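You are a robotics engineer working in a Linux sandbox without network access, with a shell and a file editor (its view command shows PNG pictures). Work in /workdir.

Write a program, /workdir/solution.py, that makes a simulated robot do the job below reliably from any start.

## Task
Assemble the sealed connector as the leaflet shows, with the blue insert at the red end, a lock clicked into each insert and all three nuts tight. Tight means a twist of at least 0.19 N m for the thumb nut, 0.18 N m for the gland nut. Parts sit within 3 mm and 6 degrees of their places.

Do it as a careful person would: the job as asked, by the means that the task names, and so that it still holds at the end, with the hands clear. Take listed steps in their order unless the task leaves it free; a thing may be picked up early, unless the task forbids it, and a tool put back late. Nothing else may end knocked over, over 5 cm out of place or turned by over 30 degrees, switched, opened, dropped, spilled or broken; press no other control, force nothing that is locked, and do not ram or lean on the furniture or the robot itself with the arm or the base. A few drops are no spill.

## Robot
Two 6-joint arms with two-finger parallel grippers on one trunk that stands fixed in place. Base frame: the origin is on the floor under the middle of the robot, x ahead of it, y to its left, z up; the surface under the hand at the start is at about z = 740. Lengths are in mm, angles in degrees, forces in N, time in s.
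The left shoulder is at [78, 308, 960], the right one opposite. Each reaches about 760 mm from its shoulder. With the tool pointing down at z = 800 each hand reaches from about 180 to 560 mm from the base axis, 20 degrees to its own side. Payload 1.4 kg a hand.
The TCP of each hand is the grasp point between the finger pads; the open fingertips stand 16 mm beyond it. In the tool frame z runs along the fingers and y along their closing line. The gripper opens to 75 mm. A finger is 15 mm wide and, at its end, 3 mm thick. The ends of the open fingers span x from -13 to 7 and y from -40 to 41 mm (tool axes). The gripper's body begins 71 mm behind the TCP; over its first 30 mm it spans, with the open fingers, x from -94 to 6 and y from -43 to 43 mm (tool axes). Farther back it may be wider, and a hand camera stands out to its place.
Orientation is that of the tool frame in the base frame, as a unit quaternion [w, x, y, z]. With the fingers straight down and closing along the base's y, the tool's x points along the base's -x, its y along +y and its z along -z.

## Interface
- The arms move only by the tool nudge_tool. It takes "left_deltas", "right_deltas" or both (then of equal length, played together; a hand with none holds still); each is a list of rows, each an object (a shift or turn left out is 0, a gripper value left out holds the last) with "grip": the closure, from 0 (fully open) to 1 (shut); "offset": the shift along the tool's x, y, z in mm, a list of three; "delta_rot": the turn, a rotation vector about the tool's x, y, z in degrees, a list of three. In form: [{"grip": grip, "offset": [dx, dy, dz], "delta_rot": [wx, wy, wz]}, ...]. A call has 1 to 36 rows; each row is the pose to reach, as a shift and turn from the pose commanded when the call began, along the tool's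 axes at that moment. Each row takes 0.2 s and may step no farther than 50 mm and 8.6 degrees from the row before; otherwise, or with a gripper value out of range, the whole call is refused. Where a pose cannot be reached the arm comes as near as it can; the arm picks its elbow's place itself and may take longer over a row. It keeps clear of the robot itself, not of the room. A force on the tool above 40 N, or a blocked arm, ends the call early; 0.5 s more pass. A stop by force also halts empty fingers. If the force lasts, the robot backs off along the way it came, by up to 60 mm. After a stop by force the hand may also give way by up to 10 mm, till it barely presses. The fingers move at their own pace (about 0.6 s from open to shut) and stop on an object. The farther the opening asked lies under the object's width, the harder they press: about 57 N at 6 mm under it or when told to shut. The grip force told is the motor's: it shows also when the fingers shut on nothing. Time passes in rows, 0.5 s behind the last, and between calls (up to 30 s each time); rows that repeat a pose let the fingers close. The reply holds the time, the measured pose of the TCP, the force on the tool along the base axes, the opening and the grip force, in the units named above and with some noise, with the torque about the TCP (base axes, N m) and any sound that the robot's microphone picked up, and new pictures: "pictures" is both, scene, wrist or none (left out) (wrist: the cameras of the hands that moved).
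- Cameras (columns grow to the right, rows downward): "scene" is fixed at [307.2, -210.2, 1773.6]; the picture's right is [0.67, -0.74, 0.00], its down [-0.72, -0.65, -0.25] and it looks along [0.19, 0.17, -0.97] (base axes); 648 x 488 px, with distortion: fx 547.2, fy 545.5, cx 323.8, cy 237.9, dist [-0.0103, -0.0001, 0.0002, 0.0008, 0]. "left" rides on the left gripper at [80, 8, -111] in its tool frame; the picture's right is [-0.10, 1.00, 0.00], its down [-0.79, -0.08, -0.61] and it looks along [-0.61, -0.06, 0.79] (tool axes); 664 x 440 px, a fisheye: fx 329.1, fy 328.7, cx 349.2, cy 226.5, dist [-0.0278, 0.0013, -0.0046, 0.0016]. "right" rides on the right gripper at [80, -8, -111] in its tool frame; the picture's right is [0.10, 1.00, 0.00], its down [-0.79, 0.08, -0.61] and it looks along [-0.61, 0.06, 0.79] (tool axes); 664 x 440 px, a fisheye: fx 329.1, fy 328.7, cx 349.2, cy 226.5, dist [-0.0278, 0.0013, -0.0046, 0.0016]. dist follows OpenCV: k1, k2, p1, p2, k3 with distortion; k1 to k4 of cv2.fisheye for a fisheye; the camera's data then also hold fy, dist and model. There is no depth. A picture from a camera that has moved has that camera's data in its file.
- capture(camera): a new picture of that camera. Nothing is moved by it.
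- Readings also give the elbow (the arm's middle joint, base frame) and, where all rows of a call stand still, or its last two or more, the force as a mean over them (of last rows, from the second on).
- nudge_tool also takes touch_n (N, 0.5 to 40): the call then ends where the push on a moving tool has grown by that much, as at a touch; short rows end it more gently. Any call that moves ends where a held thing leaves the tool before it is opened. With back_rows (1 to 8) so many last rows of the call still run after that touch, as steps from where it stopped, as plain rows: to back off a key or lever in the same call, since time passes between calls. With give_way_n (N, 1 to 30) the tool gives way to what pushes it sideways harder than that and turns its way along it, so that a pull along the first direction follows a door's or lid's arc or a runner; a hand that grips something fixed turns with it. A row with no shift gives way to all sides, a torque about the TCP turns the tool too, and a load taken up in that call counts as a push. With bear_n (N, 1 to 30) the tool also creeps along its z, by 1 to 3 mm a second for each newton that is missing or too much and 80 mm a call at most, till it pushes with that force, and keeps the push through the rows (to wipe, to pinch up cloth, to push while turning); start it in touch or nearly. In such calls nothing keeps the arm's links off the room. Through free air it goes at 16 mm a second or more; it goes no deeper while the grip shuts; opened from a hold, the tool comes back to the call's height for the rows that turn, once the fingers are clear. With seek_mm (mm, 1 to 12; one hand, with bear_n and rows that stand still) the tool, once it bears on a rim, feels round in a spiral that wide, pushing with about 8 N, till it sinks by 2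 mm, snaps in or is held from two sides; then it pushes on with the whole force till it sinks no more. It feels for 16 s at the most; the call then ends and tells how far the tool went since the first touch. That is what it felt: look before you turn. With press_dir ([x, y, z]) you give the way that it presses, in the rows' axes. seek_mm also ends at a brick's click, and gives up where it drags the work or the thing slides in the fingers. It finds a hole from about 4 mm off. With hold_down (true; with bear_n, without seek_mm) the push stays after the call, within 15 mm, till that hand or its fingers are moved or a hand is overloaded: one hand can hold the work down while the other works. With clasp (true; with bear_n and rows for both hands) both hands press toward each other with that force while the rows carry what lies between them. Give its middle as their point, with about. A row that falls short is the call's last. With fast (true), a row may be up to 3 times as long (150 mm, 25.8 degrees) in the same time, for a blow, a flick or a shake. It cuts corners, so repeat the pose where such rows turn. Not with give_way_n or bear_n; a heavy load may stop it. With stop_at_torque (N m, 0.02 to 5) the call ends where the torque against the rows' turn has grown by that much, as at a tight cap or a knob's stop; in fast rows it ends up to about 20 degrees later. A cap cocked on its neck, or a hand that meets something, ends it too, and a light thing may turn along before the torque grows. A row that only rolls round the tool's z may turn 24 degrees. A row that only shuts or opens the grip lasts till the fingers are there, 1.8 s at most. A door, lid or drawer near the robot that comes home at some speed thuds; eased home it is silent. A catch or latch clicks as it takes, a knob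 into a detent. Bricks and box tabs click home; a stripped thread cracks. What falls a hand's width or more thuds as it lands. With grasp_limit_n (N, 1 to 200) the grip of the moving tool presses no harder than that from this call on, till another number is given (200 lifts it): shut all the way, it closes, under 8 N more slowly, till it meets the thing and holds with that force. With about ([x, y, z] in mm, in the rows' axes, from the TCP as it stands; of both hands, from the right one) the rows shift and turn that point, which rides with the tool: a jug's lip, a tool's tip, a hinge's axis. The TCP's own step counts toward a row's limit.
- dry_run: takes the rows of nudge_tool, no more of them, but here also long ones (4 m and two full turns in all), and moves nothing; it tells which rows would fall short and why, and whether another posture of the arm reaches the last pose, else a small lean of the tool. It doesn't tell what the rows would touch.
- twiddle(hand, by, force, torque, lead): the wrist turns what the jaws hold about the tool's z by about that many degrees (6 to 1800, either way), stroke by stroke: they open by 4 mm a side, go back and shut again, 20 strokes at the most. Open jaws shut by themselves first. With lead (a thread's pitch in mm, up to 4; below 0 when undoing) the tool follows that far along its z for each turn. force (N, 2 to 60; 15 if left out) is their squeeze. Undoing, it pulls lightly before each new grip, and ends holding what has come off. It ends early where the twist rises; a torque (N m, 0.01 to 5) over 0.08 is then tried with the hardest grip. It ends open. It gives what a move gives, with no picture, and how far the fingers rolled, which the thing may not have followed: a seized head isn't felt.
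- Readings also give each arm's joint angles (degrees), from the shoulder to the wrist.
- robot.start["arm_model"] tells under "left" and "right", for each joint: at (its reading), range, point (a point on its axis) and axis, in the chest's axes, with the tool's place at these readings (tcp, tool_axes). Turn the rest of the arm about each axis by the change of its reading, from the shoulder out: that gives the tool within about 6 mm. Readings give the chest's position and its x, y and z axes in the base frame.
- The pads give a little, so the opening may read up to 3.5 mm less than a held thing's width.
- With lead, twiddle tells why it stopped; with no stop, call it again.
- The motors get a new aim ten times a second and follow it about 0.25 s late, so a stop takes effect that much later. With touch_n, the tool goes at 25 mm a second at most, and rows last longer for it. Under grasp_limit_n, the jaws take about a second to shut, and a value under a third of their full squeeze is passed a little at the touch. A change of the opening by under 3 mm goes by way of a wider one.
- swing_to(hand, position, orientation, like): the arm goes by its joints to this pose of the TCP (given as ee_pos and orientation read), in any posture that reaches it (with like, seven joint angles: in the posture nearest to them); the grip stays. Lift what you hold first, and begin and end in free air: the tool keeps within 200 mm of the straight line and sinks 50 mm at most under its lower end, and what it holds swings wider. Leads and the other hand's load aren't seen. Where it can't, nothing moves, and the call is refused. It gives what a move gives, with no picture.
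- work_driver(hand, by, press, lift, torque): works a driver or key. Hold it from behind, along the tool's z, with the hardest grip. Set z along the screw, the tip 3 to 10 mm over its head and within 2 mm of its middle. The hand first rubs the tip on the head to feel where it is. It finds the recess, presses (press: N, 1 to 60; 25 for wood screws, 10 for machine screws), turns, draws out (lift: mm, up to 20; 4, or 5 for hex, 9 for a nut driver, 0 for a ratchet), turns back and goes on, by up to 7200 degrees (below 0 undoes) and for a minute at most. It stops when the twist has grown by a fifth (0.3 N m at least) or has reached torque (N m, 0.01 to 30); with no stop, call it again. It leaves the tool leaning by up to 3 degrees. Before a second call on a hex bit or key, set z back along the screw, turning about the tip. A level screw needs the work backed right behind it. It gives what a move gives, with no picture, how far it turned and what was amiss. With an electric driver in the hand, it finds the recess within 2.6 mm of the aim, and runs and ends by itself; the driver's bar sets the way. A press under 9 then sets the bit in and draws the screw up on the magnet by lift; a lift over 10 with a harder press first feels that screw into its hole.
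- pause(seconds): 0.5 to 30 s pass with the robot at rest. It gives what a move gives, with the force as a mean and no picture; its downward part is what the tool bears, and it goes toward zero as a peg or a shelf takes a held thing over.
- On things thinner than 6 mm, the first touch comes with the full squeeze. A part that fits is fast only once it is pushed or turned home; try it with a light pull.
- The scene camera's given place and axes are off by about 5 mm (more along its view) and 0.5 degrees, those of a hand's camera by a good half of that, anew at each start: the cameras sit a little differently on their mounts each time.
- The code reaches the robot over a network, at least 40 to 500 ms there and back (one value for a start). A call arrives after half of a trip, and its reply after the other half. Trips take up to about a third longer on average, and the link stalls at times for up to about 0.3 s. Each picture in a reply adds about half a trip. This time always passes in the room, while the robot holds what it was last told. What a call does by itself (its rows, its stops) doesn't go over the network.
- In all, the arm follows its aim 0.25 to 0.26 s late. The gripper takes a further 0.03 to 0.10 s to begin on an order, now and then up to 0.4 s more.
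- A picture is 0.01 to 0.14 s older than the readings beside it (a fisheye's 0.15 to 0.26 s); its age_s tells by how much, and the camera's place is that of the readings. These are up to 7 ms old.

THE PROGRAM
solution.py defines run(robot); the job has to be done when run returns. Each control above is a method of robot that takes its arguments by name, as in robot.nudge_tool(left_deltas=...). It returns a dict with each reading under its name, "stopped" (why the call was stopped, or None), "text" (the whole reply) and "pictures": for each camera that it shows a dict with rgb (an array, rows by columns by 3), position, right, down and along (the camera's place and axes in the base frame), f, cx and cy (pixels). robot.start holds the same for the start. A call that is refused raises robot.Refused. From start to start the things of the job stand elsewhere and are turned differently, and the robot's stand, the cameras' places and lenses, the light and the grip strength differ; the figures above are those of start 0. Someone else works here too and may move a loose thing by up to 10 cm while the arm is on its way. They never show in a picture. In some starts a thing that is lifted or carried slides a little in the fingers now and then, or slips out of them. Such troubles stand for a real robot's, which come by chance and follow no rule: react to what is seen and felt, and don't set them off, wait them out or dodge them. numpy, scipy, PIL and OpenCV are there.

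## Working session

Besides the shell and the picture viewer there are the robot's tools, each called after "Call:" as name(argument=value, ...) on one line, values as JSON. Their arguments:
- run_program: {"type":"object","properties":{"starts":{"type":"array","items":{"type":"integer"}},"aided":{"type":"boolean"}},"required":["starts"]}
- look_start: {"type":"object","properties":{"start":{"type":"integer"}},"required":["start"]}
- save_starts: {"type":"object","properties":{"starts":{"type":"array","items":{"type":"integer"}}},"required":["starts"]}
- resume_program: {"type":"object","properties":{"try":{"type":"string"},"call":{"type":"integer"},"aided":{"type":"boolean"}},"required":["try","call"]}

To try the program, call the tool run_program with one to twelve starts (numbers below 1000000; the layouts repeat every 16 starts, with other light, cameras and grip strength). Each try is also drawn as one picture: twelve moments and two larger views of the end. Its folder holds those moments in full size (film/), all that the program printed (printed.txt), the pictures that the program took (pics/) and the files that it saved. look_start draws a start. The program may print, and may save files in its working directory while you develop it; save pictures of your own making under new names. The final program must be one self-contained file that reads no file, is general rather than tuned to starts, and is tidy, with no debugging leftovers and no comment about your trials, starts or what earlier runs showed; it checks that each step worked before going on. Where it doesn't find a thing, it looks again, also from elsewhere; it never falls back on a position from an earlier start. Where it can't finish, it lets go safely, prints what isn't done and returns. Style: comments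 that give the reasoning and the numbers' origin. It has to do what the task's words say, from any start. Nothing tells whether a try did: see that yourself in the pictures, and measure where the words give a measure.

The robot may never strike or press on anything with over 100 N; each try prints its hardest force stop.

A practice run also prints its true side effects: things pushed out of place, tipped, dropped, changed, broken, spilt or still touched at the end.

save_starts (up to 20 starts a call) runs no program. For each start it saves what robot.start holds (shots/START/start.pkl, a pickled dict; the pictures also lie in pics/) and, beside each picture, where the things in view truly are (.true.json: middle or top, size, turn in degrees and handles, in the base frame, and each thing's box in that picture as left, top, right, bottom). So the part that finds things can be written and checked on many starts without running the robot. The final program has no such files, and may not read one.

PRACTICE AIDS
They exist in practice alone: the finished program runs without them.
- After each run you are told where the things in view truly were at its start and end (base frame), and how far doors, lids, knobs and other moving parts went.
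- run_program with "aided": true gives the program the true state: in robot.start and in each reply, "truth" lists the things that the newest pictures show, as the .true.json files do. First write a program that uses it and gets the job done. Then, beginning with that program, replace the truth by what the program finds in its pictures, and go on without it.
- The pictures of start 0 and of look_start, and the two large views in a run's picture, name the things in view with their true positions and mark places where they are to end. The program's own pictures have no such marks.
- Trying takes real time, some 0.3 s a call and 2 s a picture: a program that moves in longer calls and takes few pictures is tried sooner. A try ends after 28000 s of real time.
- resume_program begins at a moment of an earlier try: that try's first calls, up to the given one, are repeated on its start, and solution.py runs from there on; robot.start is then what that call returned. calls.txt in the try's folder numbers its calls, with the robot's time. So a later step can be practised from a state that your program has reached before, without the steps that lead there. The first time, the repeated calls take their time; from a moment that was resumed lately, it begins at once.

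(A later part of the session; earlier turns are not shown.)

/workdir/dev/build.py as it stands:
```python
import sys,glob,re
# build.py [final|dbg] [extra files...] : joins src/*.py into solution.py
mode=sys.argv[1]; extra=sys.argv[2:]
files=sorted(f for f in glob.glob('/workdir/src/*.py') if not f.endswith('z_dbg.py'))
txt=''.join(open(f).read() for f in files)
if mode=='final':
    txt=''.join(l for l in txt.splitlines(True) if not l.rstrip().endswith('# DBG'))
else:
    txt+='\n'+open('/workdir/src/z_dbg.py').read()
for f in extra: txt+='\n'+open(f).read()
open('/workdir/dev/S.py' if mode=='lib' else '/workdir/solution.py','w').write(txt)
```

```bash
cd /workdir; cat src/i_look.py src/j_carry.py src/z_dbg.py
```

```text
# ---------------------------------------------------------------- looking round
SIGHT = np.array([-0.33, 0.0, 0.94])   # in the tool frame: the middle of what the fingers leave in view


class Bench:
    """What is known of the table and the things on it, and the looking that keeps it known."""

    def __init__(self, robot):
        self.arms = [Arm(robot, side) for side in ("left", "right")]
        self.shell, self.parts, self.hold = None, [], None
        self.clutter = np.zeros(CELLS, np.float32)
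        self.top, self.home, self.main, self.parked = None, None, None, set()
        self.failed, self.chance = [], np.random.default_rng(0)

    def things(self, *but):
        held = self.hold and self.hold.part
        return [part for part in [self.shell] + self.parts if part not in (None, held, *but)]

    def relief(self, *but):
        return Relief(np.maximum(heights(together(self.things(*but))), self.clutter))

    def block(self, shape, height):
        """Note that something of that height stands where the shape does."""
        self.clutter = np.maximum(self.clutter, np.float32(height * (heights(shape) > 0)))

    def load(self, arm):
        """What the hand holds, in its own frame."""
        hold = self.hold
        return hold.part.kind.shape.at(hold.pose) if hold and hold.arm is arm else Shape()

    def travel(self, arm, T, **options):
        for other in set(self.arms) - {arm}:
            self.park(other)
        self.parked.discard(arm)
        self.fly(arm, T, **options)

    def park(self, arm):
        """Beside the robot, out of the other arm's way."""
        if arm not in self.parked:
            self.fly(arm, frame(downward(0), (270, -430 * arm.sign, 985)))
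            self.parked.add(arm)

    def fly(self, arm, T, **options):
        """Up, across and down. Lifts fall some 6 mm short and loads sag, hence the wide headroom."""
        points = hand_skin(max(arm.opening, options.get("opening", 0)))
        points, relief = np.vstack([points, self.load(arm).skin(10)]), self.relief()

        def over(P, height):
            P = raised(P, max(0, TABLE + height - apply(P, points)[:, 2].min()))
            return P if arm.slack(P) > 2 else arm.within_reach(P)

        for height in (35, 55, 80, 115, 140):
            A, B = over(arm.pose, height), over(T, height)
            poses = arm.arc(A, B, 15)
            way = np.vstack([apply(P, points) for P in poses])
            if (not relief.depth(way, 28).any() and way[:, 2].min() > TABLE + 20
                    and min(map(arm.slack, poses)) > 0):
                break
        arm.aim = arm.reading
        if not arm.follow(arm.arc(arm.pose, A, 25) + [A] + arm.arc(A, B) + [B] + arm.arc(B, T, 25), **options):
            raise Setback(f"the {arm.side} arm was stopped on its way")

    def look(self, arm, point, distance=290, yaw=0, roll=0):
        """A list with a picture of a point, from as steeply above as the arm can; empty if it can't."""
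        bearing, load = math.degrees(math.atan2(*(point - arm.base)[1::-1])), self.load(arm)
        points = np.vstack([hand_skin(FULL_OPENING), load.skin(10)])
        for pitch in range(-10, 50, 5):
            R = rot(0, 0, bearing) @ rot(0, -pitch, 0) @ rot(roll, 0, 0) @ downward(yaw)
            sight, T = R @ SIGHT, frame(R, point - R @ (arm.mount[:3, 3] + distance * SIGHT))
            lift = max(0, TABLE + STUD_TOP + 25 - apply(T, points)[:, 2].min())
            T = shift(*sight * lift / min(sight[2], -0.3)) @ T
            if arm.slack(T) > 10:
                self.travel(arm, T, look=True, **{} if load.solids else {"opening": FULL_OPENING})
                view = arm.picture()
                view.load = load
                view.place()
                return [view]
        return []

    def sweep(self, arm, distance=290):
        """Pictures of the arm's half of the table, never twice from quite the same places."""
        spots = np.array([(320, 230), (310, 60), (440, 50), (440, 230), (560, 220), (560, 60)])
        return [view for x, y in spots + self.chance.uniform(-15, 15, spots.shape)
                for view in self.look(arm, np.array([x, -y * arm.sign, TABLE]), distance)]

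    def circle(self, arm, point):
        """Pictures of a point in postures that differ enough to tell the arm's errors apart."""
        return [view for yaw, roll in ((-75, 0), (0, 22), (0, -22), (75, 0))
                for view in self.look(arm, point, 240, yaw, roll)]

    def survey(self):
        """Calibrate the arms and find everything."""
        self.shell, self.parts, views = None, [], []
        for arm in self.arms:
            own = self.sweep(arm)
            find_mount(arm, own)
            arm.table_colour = table_colour(own)
            views += own
        guess = max(glimpses(views), key=lambda glimpse: glimpse[0], default=None)
        if guess:
            views += [view for arm in self.arms[::-1] for view in self.circle(arm, guess[1].pose[:3, 3])]
        self.shell, self.parts, self.top = take_stock(self.arms, views)
        self.home, self.clutter = self.shell.pose[:3, 3], carve(views, together(self.things()))
        for kind in dict(STEPS):   # what is missed now could be knocked over later
            if lacking(kind, self.parts):
                with contextlib.suppress(Setback):
                    self.parts.append(self.hunt(kind))
        # The arm on the side of the hood and nuts does the fitting.
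        late = [part.middle for part in self.parts if part.kind in dict(COVERS + NUTS)]
        self.main = min(self.arms, key=lambda arm: sum(norm(place - arm.base) for place in late))

    def hunt(self, kind, near=None, *but):
        """Look for a part that is not where it was or was never seen: round about, then everywhere."""
        def rounds():
            if near is not None:
                arm = min(self.arms, key=lambda arm: norm(near - arm.base) - 120 * (arm not in self.parked))
                spot = np.r_[near[:2], TABLE]
                yield [view for yaw in (-70, 0, 70) for view in self.look(arm, spot, 250, yaw)], SURE + 0.1
                yield self.look(arm, spot, 330) + self.look(arm, spot, 220, 0, 25), SURE + 0.1
            yield [view for arm in self.arms for view in self.sweep(arm, self.chance.uniform(230, 290))], SURE

        views = []
        for more, enough in rounds():
            views += more
            found = search(views, kind, together(self.things(*but)), self.top, fallen=True) if views else []
            log('HUNT', kind.name, [(round(m, 2), *p.pose[:3, 3].round().tolist(), round(lean(p.pose))) for m, p in found[:3]])  # DBG
            if found and found[0][0] > enough:
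                part = found[0][1]
                if kind.name == SHELL.name:
                    face_red_end(part, views)
                self.clutter[room(heights(part.shape) > 0) < 6] = 0
                return part
        raise Setback(f"no {kind.name} was found")

    def find_again(self, part):
        try:
            part.pose, part.doubted = self.hunt(part.kind, part.middle, part).pose, True
        except Setback:
            self.parts = [other for other in self.parts if other is not part]
            raise


# ---------------------------------------------------------------- picking and placing
# With the tool upright an arm reaches 470 mm from its first axis; some of that is kept in hand.
NEAREST, HANDY, FARTHEST = 280.0, 420.0, 450.0
FOREMOST = STAND[0] + 140   # the camera stands out by 94 mm, and farther when the hand leans
GANGWAY = 10.0   # least room round a part that is set down
BERTH = 32.0   # more between a nut and the shell, for the finished connector reaches up to the palm


def berth(a, b):
    return BERTH * any(one.name == SHELL.name and other in dict(NUTS) for one, other in ((a, b), (b, a)))


def bear(arm, T, force, sink=0.0, most=20.0):
    """Aim ever deeper under T till the hand pushes with that force. Returns how deep."""
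    while arm.force[2] < force and sink < most:
        sink += 3 if force > 8 else 1.5
        if not arm.follow([raised(T, -sink)] * 2):
            break
    return sink


def scattered(spots, costs):
    """The indices of the cheapest spots, one to a 40 mm square: the hand needs room there too."""
    order = np.argsort(costs)
    firsts = np.unique(spots[order, :2] // 40, axis=0, return_index=True)[1]
    return order[np.sort(firsts)[:24]]


class Hold:
    """A part in a hand; pose is the part's in the tool frame."""

    def __init__(self, arm, part, grip, pose):
        self.arm, self.part, self.grip, self.pose = arm, part, grip, pose

    def tool(self, place):
        return place @ inv(self.pose)

    @property
    def place(self):
        return self.arm.pose @ self.pose

    @property
    def firm(self):
        return abs(self.arm.opening - self.grip.width + 1.5) < 3.5   # the pads give by up to 3.5 mm


class Carrier(Bench):
    """Moves parts about the table."""

    def radius(self, points, arm=None):
        return np.linalg.norm(points[..., :2] - (arm or self.main).base[:2], axis=-1)

    def ill_luck(self, T):
        """A tool pose that has failed before is tried again only if there is nothing better."""
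        return 6 * sum(np.less(gap(T, failed), (15, 25)).all() for failed in self.failed)

    def remoteness(self, points):
        """By how far points miss the zone in which the main arm works freely with the tool upright."""
        radii = self.radius(points)
        return np.maximum.reduce([0 * radii, radii - HANDY, NEAREST - radii, FOREMOST - points[..., 0]])

    def hardship(self, part, *but):
        return min((pick[0] for pick in self.picks(part, *but)), default=math.inf)

    def picks(self, part, *but):
        """All the ways to take a part, as (cost, arm, grip), cheapest first."""
        relief, picks = self.relief(part, *but), []
        for grip in grips(part):
            T = part.pose @ grip.pose
            cost = grip.rank + relief.hindrance(part, grip) + self.ill_luck(T)
            picks += [(cost + strain(arm, T, HOVER), arm, grip) for arm in self.arms]
        return sorted((pick for pick in picks if pick[0] < math.inf), key=lambda pick: pick[0])

    def sites(self, part, quarter, keep_clear):
        """For each arm, where it might set a part down in easy reach of the main arm, as (cost, pose).

        The shell may claim the place of loose parts, at the cost of moving them aside first.
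        Where a part is left lying, what the next grip on it costs counts too.
        """
        kind, relief = part.kind, self.relief(part)
        anchors = [(x, 0, 0) for x in STUDS] if part is self.shell else [(0, 0, 0)]
        fixed, rooms = room((self.clutter > 0) | (room(~self.top) < 4)), []
        for other in self.things(part) + list(keep_clear):
            free = room(heights(other.shape) > 0) - berth(kind, other.kind)
            if part is self.shell and other not in keep_clear:
                rooms.append((3 + other.kind.size.max() / 10 + self.hardship(other), free))
            else:
                fixed = np.minimum(fixed, free)
        rooms.append((math.inf, fixed))
        spots = GROUND[::5, ::5][fixed[::5, ::5] > GANGWAY]
        goals = {arm: [] for arm in self.arms}
        for rest in stances(kind, quarter):
            next_grips = [grip for grip in grips(Part(kind, raised(rest, TABLE))) if raises(grip, kind, quarter)]
            for T in (turn(0, 0, yaw) @ rest for yaw in ROUND):
                tread = cells(spots[:, None] + np.unique(apply(T, kind.tread) // 5 * [5, 5, 0] + 2.5, axis=0))
                remote = self.remoteness(spots[:, None] + apply(T, anchors))
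                cost = ((remote / 12) ** 2 + 99 * (remote > FARTHEST - HANDY - 5)).sum(1)
                for price, free in rooms:
                    clear = free[tread].min(1)
                    cost += np.where(clear < GANGWAY, price, np.maximum(0, 30 - clear) / 8)
                for arm in self.arms:
                    total = cost + (np.maximum(0, self.radius(spots, arm) - FARTHEST) / 40) ** 2
                    for i in scattered(spots, total):
                        goal = shift(*spots[i]) @ T
                        ahead = self.access(Part(kind, goal), next_grips, relief) if quarter else 0
                        goals[arm] += [(total[i] + ahead, goal @ turn(0, 0, yaw))
                                       for yaw in (kind.turns if quarter else [0])]
        return {arm: sorted(goals[arm], key=lambda goal: goal[0]) for arm in self.arms}

    def access(self, part, choice, relief):
        efforts = [(min(strain(arm, part.pose @ grip.pose, HOVER) for arm in self.arms), grip) for grip in choice]
        return min((effort + relief.hindrance(part, grip) for effort, grip in efforts if effort < math.inf),
                   default=math.inf)

    def staging(self, part, picks, keep_clear=()):
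        """The cheapest way to set a part down where the main arm can take it.

        The hand leans by 45 degrees either way, so one that has fallen over comes up by a quarter
        turn a move. Where it lies too badly for that, it is first laid down elsewhere.
        """
        relief, quarter = self.relief(part), quarters(part.pose)

        def surcharge(grip, goal):
            T = goal @ grip.pose
            return relief.crowding(apply(T, grip.skin)) + self.ill_luck(T) if lands(T) else math.inf

        def best(choice, quarter):
            return cheapest(choice[:80], self.sites(part, quarter, keep_clear), surcharge)

        if not quarter:
            return best(picks, 0)
        steep = [pick for pick in picks if raises(pick[2], part.kind, quarter)]
        move = best(steep, quarter - 1)
        effort = steep[0][0] if move.cost < math.inf else math.inf
        if effort > 12:
            other = best(picks, quarter)
            if other.cost + 5 < effort:
                return other
        return move

    def pick(self, part, move):
        """Take a part. Returns False, the part's place brought up to date, if it lay elsewhere."""
        if move.cost == math.inf:
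            raise Setback(f"neither hand can move the {part.kind.name}")
        arm, grip = move.arm, move.grip
        log('PICK', part.kind.name, arm.side, 'cost', round(move.cost, 1), 'pitch', grip.pitch, 'w', grip.width, 'at', part.pose[:3, 3].round(), round(lean(part.pose)), 'to', move.goal[:3, 3].round(), round(heading(move.goal)))  # DBG
        snapshot(self)  # DBG
        self.failed.append(part.pose @ grip.pose)
        self.travel(arm, raised(part.pose @ grip.pose, HOVER), opening=grip.opening, look=True)
        self.failed.pop()
        before, grounded = part.pose, quarters(part.pose) or part.lowest < TABLE + 4
        if not self.confirm(part, arm.picture()) or np.greater(gap(before, part.pose), (10, 10)).any():
            return False
        T = part.pose @ grip.pose
        self.failed.append(T)
        down = arm.line(raised(T, 24)) and arm.line(raised(T, 6), pace=9) and arm.line(T, pace=3, rest=1)
        if grounded and apply(T, TIPS)[:, 2].min() < part.lowest + 2:   # the tips feel for the table
            bear(arm, T, 3, most=6)
            T = raised(T, np.clip(arm.pose[2, 3] - T[2, 3], -5, 5))
        miss = untwist(inv(T) @ arm.pose)
        hold = Hold(arm, part, grip, shift(-miss[0], 0, -miss[2]) @ inv(grip.pose))
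        if down and norm(miss[:3]) < 5:
            arm.stay(1, opening=0)
            arm.stay(2)
        if not hold.firm:
            arm.stay(1, opening=grip.opening)
            arm.line(raised(arm.pose, HOVER))
            part.pose = raised(part.pose, before[2, 3] - part.pose[2, 3])   # the rest was this posture's sag
            raise Setback(f"the fingers did not close on the {part.kind.name}")
        self.failed.pop()
        self.hold = hold
        if part.kind.perch and not grounded:   # its holder stays
            self.block(part.shape, part.pose[2, 3] - TABLE)
        arm.line(raised(arm.pose, 30), pace=10, look=True)
        self.watch(arm.picture(), 0.1)
        return True

    def confirm(self, part, view):
        """Whether a close picture shows the part about where it was; if not, it is hunted for."""
        merit, pose = examine(view, part.kind, part.pose, together(self.things(part)))
        log('CONFIRM', part.kind.name, round(merit, 2), untwist(inv(part.pose) @ pose).round(1), truth(view, part))  # DBG
        there = merit > (SURE if part.doubted or part is self.shell else CLEAR)
        if there:
            part.pose, part.doubted = pose, False
        else:
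            self.find_again(part)
        return there

    def watch(self, view, lead=0.3):
        """Measure how the held part sits in the fingers: it may have slid, or be gone.

        Seen end on, a part shows its tilt poorly. So a slide counts only if it fits better by
        lead, which has to be more where the edges of the shell lie behind it.
        """
        hold = self.hold
        shape, guess, axes = hold.part.kind.shape, view.hand @ hold.pose, view.hand[:3, :3]
        still = locate(view, shape, guess, [1.2, 0.7, 1.2, 0.7, 1.2, 0.7], axes)
        slid = locate(view, shape, guess, [3, 1, 3, 1, 6, 1], axes)
        fit = slid if slid.score > still.score + lead else still
        log('HAND', round(still.score, 2), round(slid.score, 2), fit.seen, (apply(inv(view.hand) @ fit.pose, fit.pivot) - apply(hold.pose, fit.pivot)).round(1), rotvec(inv(view.hand) @ fit.pose @ inv(hold.pose)).round(1), hold.arm.opening)  # DBG
        if not hold.firm or fit.score < 0.4:
            raise Setback(f"the {hold.part.kind.name} has slipped")
        hold.pose = inv(view.hand) @ fit.pose

    def put(self, goal):
        hold, arm = self.hold, self.hold.arm
        self.failed.append(hold.tool(goal))
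        self.travel(arm, hold.tool(raised(goal, 40)), look=True)
        self.watch(arm.picture())
        free = all(arm.line(hold.tool(raised(goal, height)), pace) and hold.place[2, 3] < goal[2, 3] + height + 4.5
                   for height, pace in ((22, 9), (10, 6), (5, 3)))
        if free:   # the table's height is known to some 3 mm; the soft joints take up the rest
            arm.follow([hold.tool(raised(goal, z)) for z in (3, 1.5, 0, -1.5, -3, -3)])
            bear(arm, hold.tool(goal), 5, 3, 9)
        if not free or hold.place[2, 3] > goal[2, 3] + 4:
            self.block(hold.part.kind.shape.at(goal), 45)
            raise Setback(f"the place for the {hold.part.kind.name} is not free")
        hold.part.pose = shift(*(hold.place - goal)[:2, 3], 0) @ goal
        log('PUT', untwist(inv(goal) @ hold.place).round(1), arm.force.round(1))  # DBG
        self.failed.pop()
        self.confirm(hold.part, self.release(HOVER))

    def release(self, lift):
        """Take the push off first, or the hand would spring forward as it opens. Returns a picture."""
        arm, grip = self.hold.arm, self.hold.grip
        arm.follow([arm.pose] * 2)
        arm.stay(1, opening=grip.opening)
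        self.hold = None
        arm.line(raised(arm.pose, lift), pace=12, look=True)
        return arm.picture()

    def stage(self, part, keep_clear=()):
        move = self.staging(part, self.picks(part), keep_clear)
        if self.pick(part, move):
            self.put(move.goal)

    def bring_shell(self):
        """The shell goes where it stands level and the main arm can work on it with the tool upright."""
        shell = self.shell
        for _ in range(12):
            if lean(shell.pose) > 2.5:
                self.block(shell.shape, 1)
            elif self.remoteness(apply(shell.pose, [(x, 0, 0) for x in STUDS])).max() < FARTHEST - HANDY:
                return
            move = self.staging(shell, self.picks(shell))
            if move.cost < math.inf:
                site = Part(SHELL, move.goal)
                free = room(heights(site.shape) > 0)
                in_the_way = [part for part in self.parts if free[heights(part.shape) > 0].min()
                              < GANGWAY + berth(SHELL, part.kind) - 2 * CELL]
                if in_the_way:
                    self.stage(min(in_the_way, key=self.hardship), [site])
                    continue
            if self.pick(shell, move):
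                self.put(move.goal)
                self.home = shell.pose[:3, 3]
        raise Setback("the shell could not be brought into reach")

    def free_hand(self):
        """After a setback: set down what is still held, or find what was dropped."""
        hold = self.hold
        if hold and not hold.firm:
            self.hold, hold.part.pose = None, hold.place
            self.find_again(hold.part)
        elif hold:
            grip = Grip(inv(hold.pose), hold.grip.width, hold.grip.pitch, 0)
            move = self.staging(hold.part, [(0, hold.arm, grip)])
            if move.cost == math.inf:
                raise Setback(f"there is no place for the {hold.part.kind.name}")
            self.put(move.goal)
import pickle, time, traceback, os
_out = open('out.txt', 'w') if not os.environ.get('OFFLINE') else None
_t0 = time.time(); _views = []; _calls = [0]
np.set_printoptions(suppress=True, linewidth=200)
def log(*a):
    print(f'[{_calls[0]}]', *a, file=_out, flush=True)
_plain = ('_ee_pos', '_orientation', '_wrist_force', '_ft_torque', '_grip_width', '_gripper_force', '_joint angles', '_elbow', 'chest ', 'time_s', 'mean force', 'joints allow')
def extra(r):
    return ' | '.join(l[:330] for l in r['text'].split('\n') if not any(k in l.split(':')[0] for k in _plain))
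def keep(view, arm):
    d = dict(view.data); d['rgb'] = cv2.imencode('.png', d['rgb'])[1]
    log('view', len(_views))
    _views.append(1)
    with open('views.pkl', 'ab') as f:
        pickle.dump(dict(data=d, side=arm.side, reading=arm.reading, opening=arm.opening, errors=arm.errors.copy(), mount=arm.mount.copy(), truth=arm.robot.truth, call=_calls[0]), f)
class Spy:
    def __init__(s, r):
        s.r = r; s.start = r.start; s.Refused = r.Refused; s.truth = r.start.get('truth')
        pickle.dump(r.start, open('start.pkl', 'wb'))
    def __getattr__(s, n):
        def f(**k):
            _calls[0] += 1
            r = getattr(s.r, n)(**k)
            s.truth = r.get('truth', s.truth)
            return r
        return f

def truth(view, part):
    T = [t for t in view.arm.robot.truth or [] if part.kind.name.split()[0] in t['name'] and (part.kind.name != 'gasket' or t['name'] == 'gasket')]
    if not T: return ''
    t = min(T, key=lambda t: norm(np.array(t['centre']) - part.middle))
    return f"TRUE {t['centre']} yaw {t['yaw']} tilt {t['tilt']} foot {t['foot_top_z'][0]}"


def snapshot(j):
    if _out is None or j.shell is None: return
    with open('states.pkl', 'ab') as f:
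        pickle.dump(dict(call=_calls[0], shell=j.shell.pose, parts=[(p.kind.name, p.pose) for p in j.parts], hold=j.hold and (j.hold.part.kind.name, j.hold.pose),
                         clutter=cv2.imencode('.png', j.clutter.astype(np.uint8))[1], top=cv2.imencode('.png', j.top.astype(np.uint8))[1], main=j.main and j.main.side, failed=list(j.failed),
                         errors=[a.errors for a in j.arms], mount=[a.mount for a in j.arms], colour=[a.table_colour for a in j.arms]), f)
```

```bash
cd /workdir/dev; cat lg.sh seg.sh; ls ../runs | tail -15; nproc; cat R.py
```

```text
#!/bin/bash
# lg.sh run pattern [width]
grep -hE "$2" /workdir/runs/$1/out.txt | sed -E "s/np.float64\(([^)]*)\)/\1/g; s/  +/ /g; s/\[ /[/g; s/\.0([], )])/\1/g; s/\.([] ])/\1/g" | cut -c1-${3:-170}
#!/bin/bash
# seg.sh run from to [width] [pattern]
awk -F'[][]' -v a=$2 -v b=$3 '$2>=a && $2<=b' /workdir/runs/$1/out.txt | grep -E "${5:-.}" | sed -E "s/np.float64\(([^)]*)\)/\1/g; s/  +/ /g; s/\[ /[/g; s/ \]/]/g; s/\.0([], )])/\1/g; s/\.([] ])/\1/g" | cut -c1-${4:-200}
031_start6
031_start8
032_start16
032_start17
032_start18
032_start20
032_start22
032_start25
032_start26
032_start27
032_start28
032_start29
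032_start30
032_start31
tmp
2
# rebuild the job's state at a call of a run
from H import *
KINDS={k.name:k for k in [SHELL,LOCK,GASKET,HOOD,THUMB_NUT,GLAND_NUT]+INSERTS}
def states(run):
    f=open(f'/workdir/runs/{run}/states.pkl','rb')
    while True:
        try: yield pickle.load(f)
        except EOFError: return
def job(run,call,joined=0):
    s=[s for s in states(run) if s['call']<=call][-1]
    j=Job(Fake(pickle.load(open(f'/workdir/runs/{run}/start.pkl','rb'))))
    for a,e,m,c in zip(j.arms,s['errors'],s['mount'],s['colour']): a.correct(e); a.mount=m; a.table_colour=c
    j.shell=Part(SHELL,s['shell']); j.parts=[Part(KINDS[n],p) for n,p in s['parts']]
    j.clutter=cv2.imdecode(s['clutter'],0).astype(np.float32); j.top=cv2.imdecode(s['top'],0)>0
    j.main=[a for a in j.arms if a.side==s['main']][0]; j.failed=s['failed']; j.state=s; j.home=j.shell.pose[:3,3]
    for k,seat in STEPS[:joined]: j.join(k,seat)
    return j
def pics(run,j,idx):
    out={}; A={a.side:a for a in j.arms}
    for i,v in enumerate(records(run)):
        if i in idx:
            a=A[v['side']]; a.reading=v['reading']; a.opening=v['opening']
            d=dict(v['data']); d['rgb']=cv2.imdecode(d['rgb'],1); w=View(d,a); w.truth=v['truth']; w.call=v['call']; out[i]=w
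        if i>=max(idx): break
    return [out[i] for i in idx]
def topmap(j,extra=()):
    c=j.clutter; h=heights(together(j.things()))
    im=np.dstack([np.clip(h*3+60*(h>0),0,255),j.top*40,np.clip(c*4+80*(c>0),0,255)]).astype(np.uint8)
    im=cv2.resize(im,None,fx=2,fy=2,interpolation=0)
    for sh in extra:
        for _,cs in sh.solids: cv2.polylines(im,[cv2.convexHull(((cs[:,:2]-CORNER)[:,::-1]).astype(np.int32))],True,(255,255,255),1)
    return im[60:600,160:1040][::-1,::-1].copy()
S.log=lambda *a:0
```

```bash
cd /workdir/dev; ./lg.sh 032_start28 'TASK|SETBACK|FOUND|PICK|HUNT|INSPECT|ENTER|PUSHED|PRESSED|END' 190 | head -90
```

```text
[0] TASK find the parts 0
[26] FOUND hood [(0.93, 562, -242, 740, 1)]
[26] FOUND blue insert [(0.87, 614, 54, 745, 2)]
[26] FOUND white insert [(0.85, 374, 43, 741, 0), (0.4, 269, -188, 736, 1)]
[26] FOUND green insert [(0.92, 470, 5, 740, 0)]
[26] FOUND yellow insert [(0.94, 504, 77, 740, 0)]
[26] FOUND gland nut [(0.71, 270, -191, 739, 0), (0.36, 438, -276, 738, 0)]
[26] FOUND gasket [(0.96, 387, -110, 748, 15)]
[26] FOUND thumb nut [(0.79, 439, -280, 740, 0), (0.76, 321, -289, 741, 0), (0.55, 274, -191, 744, 0)]
[26] FOUND lock [(0.85, 628, 103, 739, 0), (0.81, 356, 91, 746, 0), (0.81, 513, 213, 740, 1), (0.8, 571, 206, 740, 0)]
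[26] FOUND gland nut [(0.71, 272, -190, 740, 0), (0.25, 718, -203, 744, 0)]
[26] TASK fit the blue insert 0
[26] PICK thumb nut right cost 1.6 pitch 5 w 26 at [439 -280 740] 0 to [330 -220 740] -135
[45] PICK shell right cost 7.7 pitch 30 w 4.6 at [574 -60 740] 0 to [440 -200 740] -105
[61] PICK blue insert left cost 4.6 pitch 30 w 19 at [602 60 740] 0 to [300 -80 740] 0
[79] PICK blue insert right cost 1.7 pitch 0 w 30 at [302 -83 742] 0 to [449 -165 745] 75
[97] ENTER [1 -1] [1.3, 1.4, 1.4, inf] -7.800000000000001 2.8 -5.5 [-1.3 -0.7 -0.5]
[102] PUSHED -0.6 [-0.9 1.1 15.4] [0, 0]
[105] INSPECT blue insert 0.98 106 [-0 -0 0.5 -0.3 0.5 -0.2] TRUE [448, -166, 764] yaw -105 tilt 0 foot 746.0
[105] TASK fit the white insert 0
[105] PICK white insert right cost 1.7 pitch 10 w 30 at [374 43 740] 0 to [440 -189 746] 76
[120] ENTER [-1 -1] [1.1, 1.7, 1.3, 3] -6.9 -3.4 -4.1 [-0.3 -0.5 0.3]
[125] PUSHED -1.1 [-0.7 -0.3 18.5] [0, 0]
[128] INSPECT white insert 1 105 [0.1 0.1 0.6 -0.1 0.7 0.2] TRUE [440, -185, 764] yaw -103 tilt 0 foot 746.0
[128] TASK fit the green insert 0
[128] PICK green insert right cost 3.8 pitch 15 w 30 at [470 5 740] 0 to [432 -209 745] 76
[143] ENTER [-1 -1] [1.4, 1.5, 1.2, 2] -7.4 -4.3 -5.4 [-2.2 -0.5 0.1]
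[148] PUSHED -1.6 [-2.4 -1.6 16.1] [0, 0]
[151] INSPECT green insert 0.97 105 [-0.1 0.1 0.2 0.1 0.3 0 ] TRUE [431, -203, 764] yaw 76 tilt 0 foot 746.0
[151] TASK fit the yellow insert 0
[151] PICK yellow insert left cost 1.9 pitch 10 w 30 at [504 77 740] 0 to [310 40 740] -90
[169] PICK yellow insert right cost 1.6 pitch 10 w 30 at [311 39 740] 0 to [423 -226 745] -105
[187] ENTER [1 1] [1.5, 0.9, 1.6, 2] -8.3 3.9 7.9 [1.1 -0.2 0 ]
[192] PUSHED 0.2 [-3.6 0.8 21.8] [0, 0]
[195] INSPECT yellow insert 1 90 [0 0.1 0.7 -0.2 0.9 -0 ] TRUE [429, -230, 764] yaw 77 tilt 0 foot 746.0
[195] TASK fit the lock 0
[195] PICK lock right cost 2.1 pitch 10 w 24 at [356 91 746] 0 to [443 -162 770] 77
[211] ENTER [-1 -1] [1.8, 0.9, 1.9, 3.8] -6.4 -5.8 -5.7 [-1.4 -0.7 0.1]
[217] PUSHED -3 [-0.9 -1.3 19.5] [0, 1]
[220] INSPECT lock 0.94 54 [0 -0 0.3 -0 0.3 -0 ] TRUE [442, -155, 782] yaw -103 tilt 0 foot 772.0
[220] TASK fit the lock 0
[220] PICK lock left cost 1.5 pitch 10 w 24 at [513 213 740] 1 to [310 40 740] 120
[237] PICK lock right cost 1.7 pitch 10 w 24 at [308 40 741] 0 to [435 -180 772] 78
[254] ENTER [1 1] [1.6, 1.7, 1.1, 3.6] -6.5 3.7 4.3 [0.2 0.3 0 ]
[259] PUSHED -1.6 [-2.6 0.9 15.9] [0, 2]
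[262] INSPECT lock 0.78 55 [-0 0.2 -0.1 -0.3 0.2 0 ] TRUE [440, -182, 782] yaw 78 tilt 0 foot 772.0
[262] TASK fit the lock 0
[262] PICK lock left cost 1.8 pitch 15 w 24 at [571 206 740] 0 to [310 40 740] -60
[281] PICK lock right cost 1.7 pitch 10 w 24 at [310 41 740] 0 to [432 -207 772] -103
[298] ENTER [-1 -1] [1.7, 1.1, 1.8, 2.2] -2.2 -7.3 -3.2 [-0.3 -0.7 8.1]
[306] ENTER [-1 -1] [1.6, 1.2, 1.8, 2.1] -2.0999999999999996 -6.5 -2.3 [-0.7 -0.2 8.3]
[314] ENTER [1 1] [0.4, 2.3, 2, 2.3] -1.9 6.9 6.5 [1.3 -0.1 8.2]
[322] ENTER [-1 -1] [1.6, 1.1, 1.9, 2.1] -1.5 -5.9 -3.3 [-1.1 -0.6 7.9]
[330] ENTER [1 1] [0.7, 2, 1.9, 2.3] -5.6 3.5 4 [0.2 0.5 -0.1]
[336] PUSHED -3.8 [-1.5 0.7 16.4] [0, 2]
[344] ENTER [-1 -1] [0.5, 2.3, 2.2, 1.7] 4.5 2.9 2.3 [0 -0.3 27.2]
[345] SETBACK fit the lock the lock does not go in 
[356] TASK fit the lock 1
[356] PICK lock right cost 1.6 pitch 10 w 24 at [308 38 740] 1 to [431 -211 772] -102
[371] ENTER [-1 -1] [1.7, 0.9, 2, 1.8] -6.800000000000001 -7 -9.1 [1.2 1 0.5]
[378] PUSHED -8 [1.1 -0.5 17 ] [0, 2]
[386] ENTER [-1 -1] [1.5, 1.2, 2.1, 1.8] -6.4 -5.9 -6.7 [1.2 0.5 -0.1]
[394] PUSHED -15.3 [-0.7 -0.1 2.9] [0, 2]
[402] ENTER [1 1] [-0, 2.8, 1.9, 2.4] -4.9 7 8.9 [0.9 -0.5 -1.3]
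[408] PUSHED -3.3 [0.1 0.1 15.8] [0, 2]
[411] INSPECT lock 0.48 83 [0 -0.1 15.3 -0.1 -0.1 0 ] TRUE [439, -185, 782] yaw 77 tilt 0 foot 772.0
[412] INSPECT lock 0.4 69 [-0 -0 5.3 -0 -0.1 -0 ] TRUE [439, -185, 782] yaw 77 tilt 0 foot 772.0
[413] INSPECT lock 0.31 78 [0 0.1 4.7 -0 -0.1 -0 ] TRUE [439, -185, 782] yaw 77 tilt 0 foot 772.0
[413] SETBACK fit the lock the lock is not at its seat 
[414] TASK fit the lock 2
[414] PICK lock right cost 11.1 pitch 5 w 24 at [440 -223 767] 0 to [430 -210 772] -103
[419] HUNT lock [(0.33, 758, -70, 746, 1), (0.33, 785, -51, 736, 0), (0.12, 796, -84, 741, 90)]
[421] HUNT lock [(0.33, 758, -70, 746, 1), (0.33, 785, -51, 736, 0), (0.12, 796, -84, 741, 90)]
[436] HUNT lock []
[436] SETBACK fit the lock no lock was found 
[437] TASK fit the lock 3
[437] PICK lock left cost 4.4 pitch 35 w 24 at [628 103 739] 0 to [310 40 740] -90
[455] PICK lock right cost 1.6 pitch 10 w 24 at [309 40 740] 0 to [429 -210 772] -103
[472] ENTER [-1 -1] [1.8, 0.7, 2, 2.1] -4.9 -5.4 -9.7 [-0.6 -0.1 -0.1]
[478] PUSHED -4.9 [0.2 0.8 15.5] [0, 2]
[486] ENTER [-1 -1] [1.9, 0.7, 2.1, 1.7] -6.800000000000001 -8.4 -10.7 [0.9 0.7 -0.1]
[493] PUSHED -8.3 [-2.2 -1.1 18.3] [0, 2]
[501] ENTER [1 1] [0.2, 2.5, 1.8, 2.8] -4 5.4 9.8 [0.5 0.4 -0.5]
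[508] PUSHED -8.6 [0.2 0.2 16.8] [0, 2]
[516] ENTER [-1 -1] [1.7, 0.9, 2.3, 1.4] -6 -5.8 -9.2 [0.8 -0.6 -0.5]
[523] PUSHED -7.1 [-1.3 -0.7 19.2] [0, 2]
[531] ENTER [1 1] [0.1, 2.6, 1.9, 2.6] -6.4 6.3 9.6 [-0.9 -0.2 0.1]
[537] PUSHED -4.3 [-1.3 0.2 18.2] [0, 2]
[545] ENTER [-1 -1] [1.8, 0.9, 2.3, 1.3] -7.699999999999999 -6.2 -10.7 [1 -0.3 -0.8]
[553] PUSHED -10.6 [-2.3 -1 19.8] [0, 2]
```

```bash
cd /workdir/dev; ./seg.sh 032_start28 281 346 210 | grep -v 'view ' | head -90; sed -n 1,60p H.py
```

```text
[281] l 5 at [307.6 44 809] err [-0.8 -0.2 -2.1 0 -0 -0] F [-0.3 -0.3 0.9] w 38 
[281] CONFIRM lock 0.92 [-0.8 -0.2 0.3 0 0.1 0.8] TRUE [313, 43, 750] yaw -60 tilt 0 foot 740.0
[281] PICK lock right cost 1.7 pitch 10 w 24 at [310 41 740] 0 to [432 -207 772] -103
[282] l 17 at [267.7 428.6 985.7] err [-2.3 -1.4 0.7 0.3 -0.3 -0] F [0.3 1 -0.2] w 38 
[283] r 18 at [333.8 9.4 823.4] err [0.7 -1.7 -3.1 -0.3 0 -0.4] F [-1.2 -3.1 -0.7] w 37.8 
[284] r 4 at [309.3 38.4 811.1] err [-1 -2.1 -2.7 -0.3 0 -0.2] F [-1.2 -1.3 0.2] w 37.8 
[284] CONFIRM lock 0.87 [-1.9 0.7 0.2 -0.1 0.7 -0.6] TRUE [313, 43, 750] yaw -60 tilt 0 foot 740.0
[285] r 1 at [311 41.9 794.4] err [0.8 -0.3 1.4 0.2 -0.1 0.3] F [-0.2 0.8 0.8] w 37.8 
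[286] r 3 at [308.7 40.3 775.4] err [-1.6 -1.8 0.4 -0.4 0.2 0.3] F [0.1 -0.2 0] w 37.8 
[287] r 4 at [310.3 42.3 768.8] err [0.1 0.1 -0.2 0.3 0.1 -0.1] F [-0.9 0.2 -1.2] w 37.8 
[288] r 1 at [310.5 42.4 768.4] err [0.2 0.1 -0.4 -0.1 0.2 -0.3] F [-0.6 -0.2 0.3] w 23.1 
[289] r 2 at [310.5 42.3 768.4] err [0 -0.1 -0 -0 -0 0] F [-0.4 0.4 0.2] w 23.1 
[290] r 4 at [310.2 43.3 797] err [-0.3 1.1 -1.4 0 0 -0] F [-0.2 -0.5 -0.2] w 23.1 
[290] HAND 0.7 0.8 60 [-1.3 0 2.3] [0.1 3.5 -0.1] 23.1
[291] r 17 at [430 -204.5 833] err [1.1 -0.8 2.8 0.1 -0.2 0.1] F [-0.6 -0.5 0.1] w 23.1 
[292] r 2 at [428.9 -203.4 826.2] err [0 0.2 -0 0.2 -0.3 0.1] F [-0.2 -0.7 0.6] w 23.1 
[292] HAND 0.78 0.77 60 [0.4 0 -0.3] [0.1 1 -0.2] 23.1
[292] SHELL 0.74 725 [-0.6 -0.4 -1.2 0.3 -0.8 0] [434 -195] -103
[293] r 6 at [427.5 -201.6 815.1] err [-1 0.1 -0.7 -0.2 0.1 -0.3] F [-0.2 0.3 0.7] w 23.1 
[293] HAND 0.77 0.79 60 [0.3 -0.2 -0.4] [0 0.4 -0.1] 23.1
[293] SHELL 0.71 689 [1.4 0.8 0.2 -0.1 0.3 -0.3] [434 -195] -103
[294] r 5 at [429.6 -202.9 815.8] err [0.6 0.7 1.3 -0.4 -0.1 0] F [0.7 0 0.5] w 23.1 
[295] r 12 at [425.9 -195.5 808.9] err [3.8 -2.4 0.9 -0.8 -0.3 0.5] F [1.7 0.1 0.8] w 23.1 
[296] r 6 at [423.8 -203.6 807.9] err [3.3 -3 1.7 -1 -0.6 0.1] F [1.1 -0.4 3.9] w 23.1 
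[297] r 7 at [429.8 -204.5 806.3] err [5.5 -0.6 2.9 -0.4 -1.3 -0.2] F [-1.5 -0.3 8.6] w 23.1 
[298] r 3 at [430.1 -203.3 806.3] err [0.3 0.3 3.3 0 -0.3 -0.1] F [-0.3 -0.7 8.1] w 23.1 
[298] ENTER [-1 -1] [1.7, 1.1, 1.8, 2.2] -2.2 -7.3 -3.2 [-0.3 -0.7 8.1]
[299] r 6 at [430.1 -203.5 823.2] err [0.2 0.1 -1.4 -0 0.1 0.1] F [0.6 -0.8 0.1] w 23.1 
[300] r 5 at [426.7 -195.7 826.2] err [-0.8 0 1.6 0.4 0 0.3] F [-0.3 0 -0.1] w 23.1 
[300] HAND 0.82 0.82 60 [-0.3 0.1 0.2] [0.1 -0.5 -0.1] 23.1
[300] SHELL 0.7 758 [6.8 3 0 0.1 -0.1 0.2] [433 -188] -103
[301] r 6 at [429.2 -202.7 815.8] err [0.3 0.1 0 -0.4 -0.1 -0.3] F [0.1 0.1 0.6] w 23.1 
[301] HAND 0.72 0.78 60 [0.4 0 -0.3] [0 0.5 -0] 23.1
[301] SHELL 0.71 703 [0.5 0.4 -0.1 0.2 0.2 -0] [435 -196] -103
[302] r 5 at [428.9 -203.5 815] err [0 -0 0.7 -0.2 -0.1 -0.2] F [-0.2 0.4 -0.1] w 23.1 
[303] r 12 at [425.6 -195.5 808.3] err [3.5 -2.4 0.6 -0.6 -0.6 0.1] F [0.6 -0.9 0.8] w 23.1 
[304] r 6 at [425 -203.9 807.6] err [4.5 -3.5 1.7 -1.1 -0.9 -0.3] F [-0.7 -1.1 2.6] w 23.1 
[305] r 7 at [430.3 -205.2 806.1] err [6 -1.4 3 -0.7 -1.6 -0.3] F [0.4 -1.1 8] w 23.1 
[306] r 3 at [431.4 -204.6 806.2] err [0.9 -0.2 3.4 -0 0.1 -0.2] F [-0.7 -0.2 8.3] w 23.1 
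[306] ENTER [-1 -1] [1.6, 1.2, 1.8, 2.1] -2.0999999999999996 -6.5 -2.3 [-0.7 -0.2 8.3]
[307] r 6 at [431.1 -203.9 822.2] err [0.7 0.6 -2.1 -0.2 0.2 0] F [1.3 -0.3 0.5] w 23.1 
[308] r 5 at [433.3 -213 824.1] err [1 -1.2 2 -0.1 -0.3 -0.1] F [-0.9 -0.5 1.2] w 23.1 
[308] HAND 0.72 0.73 60 [-0 -0.1 0.3] [-0 -0.9 0.1] 23.1
[308] SHELL 0.69 679 [6.2 1.4 -0.2 -0.7 -0.1 -0] [434 -189] -103
[309] r 6 at [432.7 -217.9 812.7] err [-0.6 0.3 -0.6 0.1 0.3 0.1] F [-0.4 0.3 0.5] w 23.1 
[309] HAND 0.8 0.8 60 [-0.3 0.1 0.1] [-0 -0.7 0.1] 23.1
[309] SHELL 0.67 650 [1.4 0.5 0.3 -0.1 0.3 -0.2] [434 -196] -103
[310] r 5 at [432.5 -219.6 812.6] err [-1 0.5 0.1 -0 -0.2 -0.4] F [-0.5 0 1.1] w 23.1 
[311] r 12 at [438.3 -228.3 807.1] err [-2 2.1 1.3 0.4 0.2 -0.5] F [-1.3 -0.3 2] w 23.1 
[312] r 6 at [440.1 -221.2 808.9] err [-2.1 2.2 2.5 0.7 0.2 -0.3] F [-1.2 -0.5 2.5] w 23.1 
[313] r 7 at [435.7 -219.6 806.9] err [-2.6 0.4 3.2 0.3 0.4 -0.3] F [1.7 0 8] w 23.1 
[314] r 3 at [436.3 -220.3 806.7] err [0 0.2 3.6 0.2 -0.4 -0.2] F [1.3 -0.1 8.2] w 23.1 
[314] ENTER [1 1] [0.4, 2.3, 2, 2.3] -1.9 6.9 6.5 [1.3 -0.1 8.2]
[315] r 6 at [436.8 -221.3 822.9] err [0.4 -0.5 -1.7 0 -0.2 -0.1] F [0.7 0.2 -0.3] w 23.1 
[316] r 5 at [432.2 -212 826.5] err [-1.8 0.7 1.9 0.3 -0.1 0.3] F [0.2 0.2 0.4] w 23.1 
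[316] HAND 0.68 0.7 60 [-0.2 0.1 0] [0 0.4 -0] 23.1
[316] SHELL 0.77 676 [-7.8 -6 -0.2 0.9 -0.4 0.2] [439 -205] -103
[317] r 6 at [429.7 -203 815.6] err [0.9 0.2 0.1 -0.2 0.1 -0.4] F [0.2 0.3 0.8] w 23.1 
[317] HAND 0.75 0.78 60 [0.5 -0.1 -0.4] [-0 1 0] 23.1
[317] SHELL 0.74 694 [0.1 -0.2 -0 -0.3 -0 -0] [435 -196] -103
[318] r 5 at [428.1 -204.2 814.2] err [-0.9 -0.9 0 0 0.2 0] F [-2.4 -0.5 0.9] w 23.1 
[319] r 12 at [425.4 -196.6 808.1] err [3.2 -3.7 0.5 -0.5 -0.4 0.5] F [0.7 -0.5 0.8] w 23.1 
[320] r 6 at [423.8 -204.7 807.6] err [3.2 -4.4 1.7 -1 -1.1 -0.3] F [0.5 0.1 5.7] w 23.1 
[321] r 7 at [429.3 -205.6 806.4] err [4.9 -2 3.4 -0.4 -1.5 -0.1] F [-1.3 0.1 7.1] w 23.1 
[322] r 3 at [429.7 -205.1 806.7] err [0.3 -0.4 4 0.2 -0.1 -0.1] F [-1.1 -0.6 7.9] w 23.1 
[322] ENTER [-1 -1] [1.6, 1.1, 1.9, 2.1] -1.5 -5.9 -3.3 [-1.1 -0.6 7.9]
[323] r 6 at [428.6 -204.9 822.4] err [-0.8 -0.2 -1.8 0 0.1 0.1] F [-0.2 -0.7 -1] w 23.1 
[324] r 5 at [433.1 -212.6 823.6] err [1.7 -0.5 1.5 -0.1 0.1 0.1] F [-1.5 0 0.4] w 23.1 
[324] HAND 0.77 0.77 60 [-0 -0.1 0.3] [0 -0.7 -0] 23.1
[324] SHELL 0.71 675 [5.7 2.6 -0.2 -0.7 0.2 0] [433 -190] -103
[325] r 6 at [432.8 -218.6 813.4] err [-0.7 0.1 0.3 0.1 0 -0.3] F [0.1 -0.2 0.4] w 23.1 
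[325] HAND 0.75 0.74 61 [-0.1 0 -0.1] [-0 -0.7 0] 23.1
[325] SHELL 0.67 649 [0.9 0.7 0.4 0.2 0.1 -0.2] [434 -196] -103
[326] r 5 at [434.6 -219.5 811.9] err [0.8 0.1 -0.6 -0.2 -0 0.1] F [1.1 -1.2 -0.3] w 23.1 
[327] r 12 at [437.8 -225.6 807.1] err [-2.8 4.4 1.2 0.9 0.7 -0] F [-1.9 1.9 0.6] w 23.1 
[328] r 6 at [439.2 -217.9 809.6] err [-3.4 5 3.3 1.7 0.7 0.1] F [-2 1.7 2.4] w 23.1 
[329] r 7 at [434.6 -216 802.5] err [-4.1 3.7 -1 1.4 0.9 0.1] F [0.5 1.2 -0.9] w 23.1 
[330] r 3 at [434.3 -214.5 802.9] err [-0.5 1.9 -0.1 0.5 0 0.1] F [0.2 0.5 -0.1] w 23.1 
[330] ENTER [1 1] [0.7, 2, 1.9, 2.3] -5.6 3.5 4 [0.2 0.5 -0.1]
[331] r 3 at [434.3 -214.5 802.9] err [-0.5 1.9 -0.1 0.5 0 0.1] F [-0.2 0.2 -0.2] w 23.1 
[332] r 2 at [434.1 -214.6 801] err [-0.7 1.8 0.9 0.5 0 0.1] F [-0.1 -0.1 1.1] w 23.1 
[333] r 2 at [433.9 -214.1 798.5] err [-0.9 2.2 1.4 0.4 0.1 0.2] F [0.3 0.4 1] w 23.1 heard: snap
[334] r 2 at [433.6 -214 797.6] err [-1.2 2.3 3.5 0.4 0.1 0.2] F [-1 1.5 7.6] w 23.1 heard: pop
[335] r 2 at [433.9 -214.3 796.7] err [-0.9 2 5.6 0.5 0.2 0] F [-2.1 1.1 13.3] w 23.1 
[336] r 2 at [433.6 -214.9 796.3] err [-1.2 1.5 8.2 0.5 0.2 0] F [-1.5 0.7 16.4] w 23.1 
[336] PUSHED -3.8 [-1.5 0.7 16.4] [0, 2]
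[337] r 6 at [433.1 -215.3 822.7] err [-1.8 1.2 -1.8 0.3 0.1 -0] F [0.2 0.1 -1] w 23.1 heard: snap
[338] r 5 at [433.6 -205.9 826.1] err [1 2.7 1.6 0.8 -0.2 0.3] F [-0.7 0.7 -0.7] w 23.1 
[338] HAND 0.67 0.67 61 [-0.1 -0.5 -0] [-0 0.7 0] 23.1
[338] SHELL 0.67 765 [-0.4 -1.4 1.2 1.1 0.8 0] [438 -201] -103
import os,sys,pickle,glob,time,subprocess
os.environ['OFFLINE']='1'
subprocess.run([sys.executable,'/workdir/dev/build.py','lib'])
sys.path.insert(0,'/workdir/dev')
import S
from S import *
class Fake:
    def __init__(s,start): s.start=start; s.truth=start.get('truth')
def records(run):
    f=open(f'/workdir/runs/{run}/views.pkl','rb')
    while True:
        try: yield pickle.load(f)
        except EOFError: return
def load(run,only=None,calibrated=False):
    robot=Fake(pickle.load(open(f'/workdir/runs/{run}/start.pkl','rb')))
    arms={s:Arm(robot,s) for s in('left','right')}; views=[]
    for i,v in enumerate(records(run)):
        if only is not None and i not in only: views.append(None); continue
        a=arms[v['side']]; a.reading=v['reading']; a.opening=v['opening']
        if calibrated: a.correct(v['errors']); a.mount=v['mount']
        d=dict(v['data']); d['rgb']=cv2.imdecode(d['rgb'],1)
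        w=View(d,a); w.truth=v['truth']; w.call=v['call']; w.rec=v; views.append(w)
    return robot,arms,views
def tpose(t):
    return frame(rot(0,0,t['yaw']),[*t['centre'][:2],t['foot_top_z'][0]])
def overlay(view,items,scale=3,pad=25,box=None):
    """items: (shape,pose) ; crop round them"""
    U=[]
    for shape,pose in items:
        p,_=shape.edges(apply(inv(pose),view.eye)); U.append(view.project(apply(pose,p)))
    A=np.vstack(U) if U else None
    x0,y0,x1,y1=box or (*np.maximum(A.min(0)-pad,0).astype(int),*np.minimum(A.max(0)+pad,view.size).astype(int))
    im=view.data['rgb'][y0:y1,x0:x1,::-1]
    if im.size==0: return np.zeros((10,10,3),np.uint8)
    im=cv2.resize(im,None,fx=scale,fy=scale,interpolation=cv2.INTER_CUBIC)
    for k,uv in enumerate(U):
        for u in (uv-[x0,y0]+.5)*scale-.5: cv2.circle(im,tuple((u*16).astype(int)),12,[(0,255,0),(255,0,255),(255,255,0)][k%3],-1,cv2.LINE_AA,4)
    return im
def sheet(ims,out='/tmp/a.png',width=1900):
    rows=[[]]
    for i in ims:
        i=i[:,:width]
        if sum(j.shape[1]+4 for j in rows[-1])+i.shape[1]>width: rows.append([])
        rows[-1].append(i)
    H=sum(max(j.shape[0] for j in r)+4 for r in rows if r); M=np.zeros((H,max(sum(j.shape[1]+4 for j in r) for r in rows),3),np.uint8); y=0
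    for r in rows:
        if not r: continue
        x=0
        for j in r: M[y:y+j.shape[0],x:x+j.shape[1]]=j; x+=j.shape[1]+4
        y+=max(j.shape[0] for j in r)+4
    cv2.imwrite(out,M)
RUNS=[f'005_start{s}' for s in (0,1,2,3,4,5,6,9,12,13,14,15)]
def dims(make,g,obs,its=6,fixed=(),prior=1.0,verbose=True):
    """obs: list of dict(views,pose,spread,prior,margin); joint fit of shape numbers"""
    keys=[k for k in g if k not in fixed]
    for it in range(its):
        A=np.zeros((len(keys),)*2);b=np.zeros(len(keys)); sh=make(g); sc=[]
        alt=[make({**g,k:g[k]+.003}) for k in keys]
        for o in obs:
            f=Fit(o['views'],sh,o['pose'],o['spread'],prior=o['prior'],windows=(3,2,1.5) if it else (5,3.5,2.5,2),margin=o.get('margin',1.0)); o['pose']=P=f.pose; sc.append(f.score); o['score']=f.score
```

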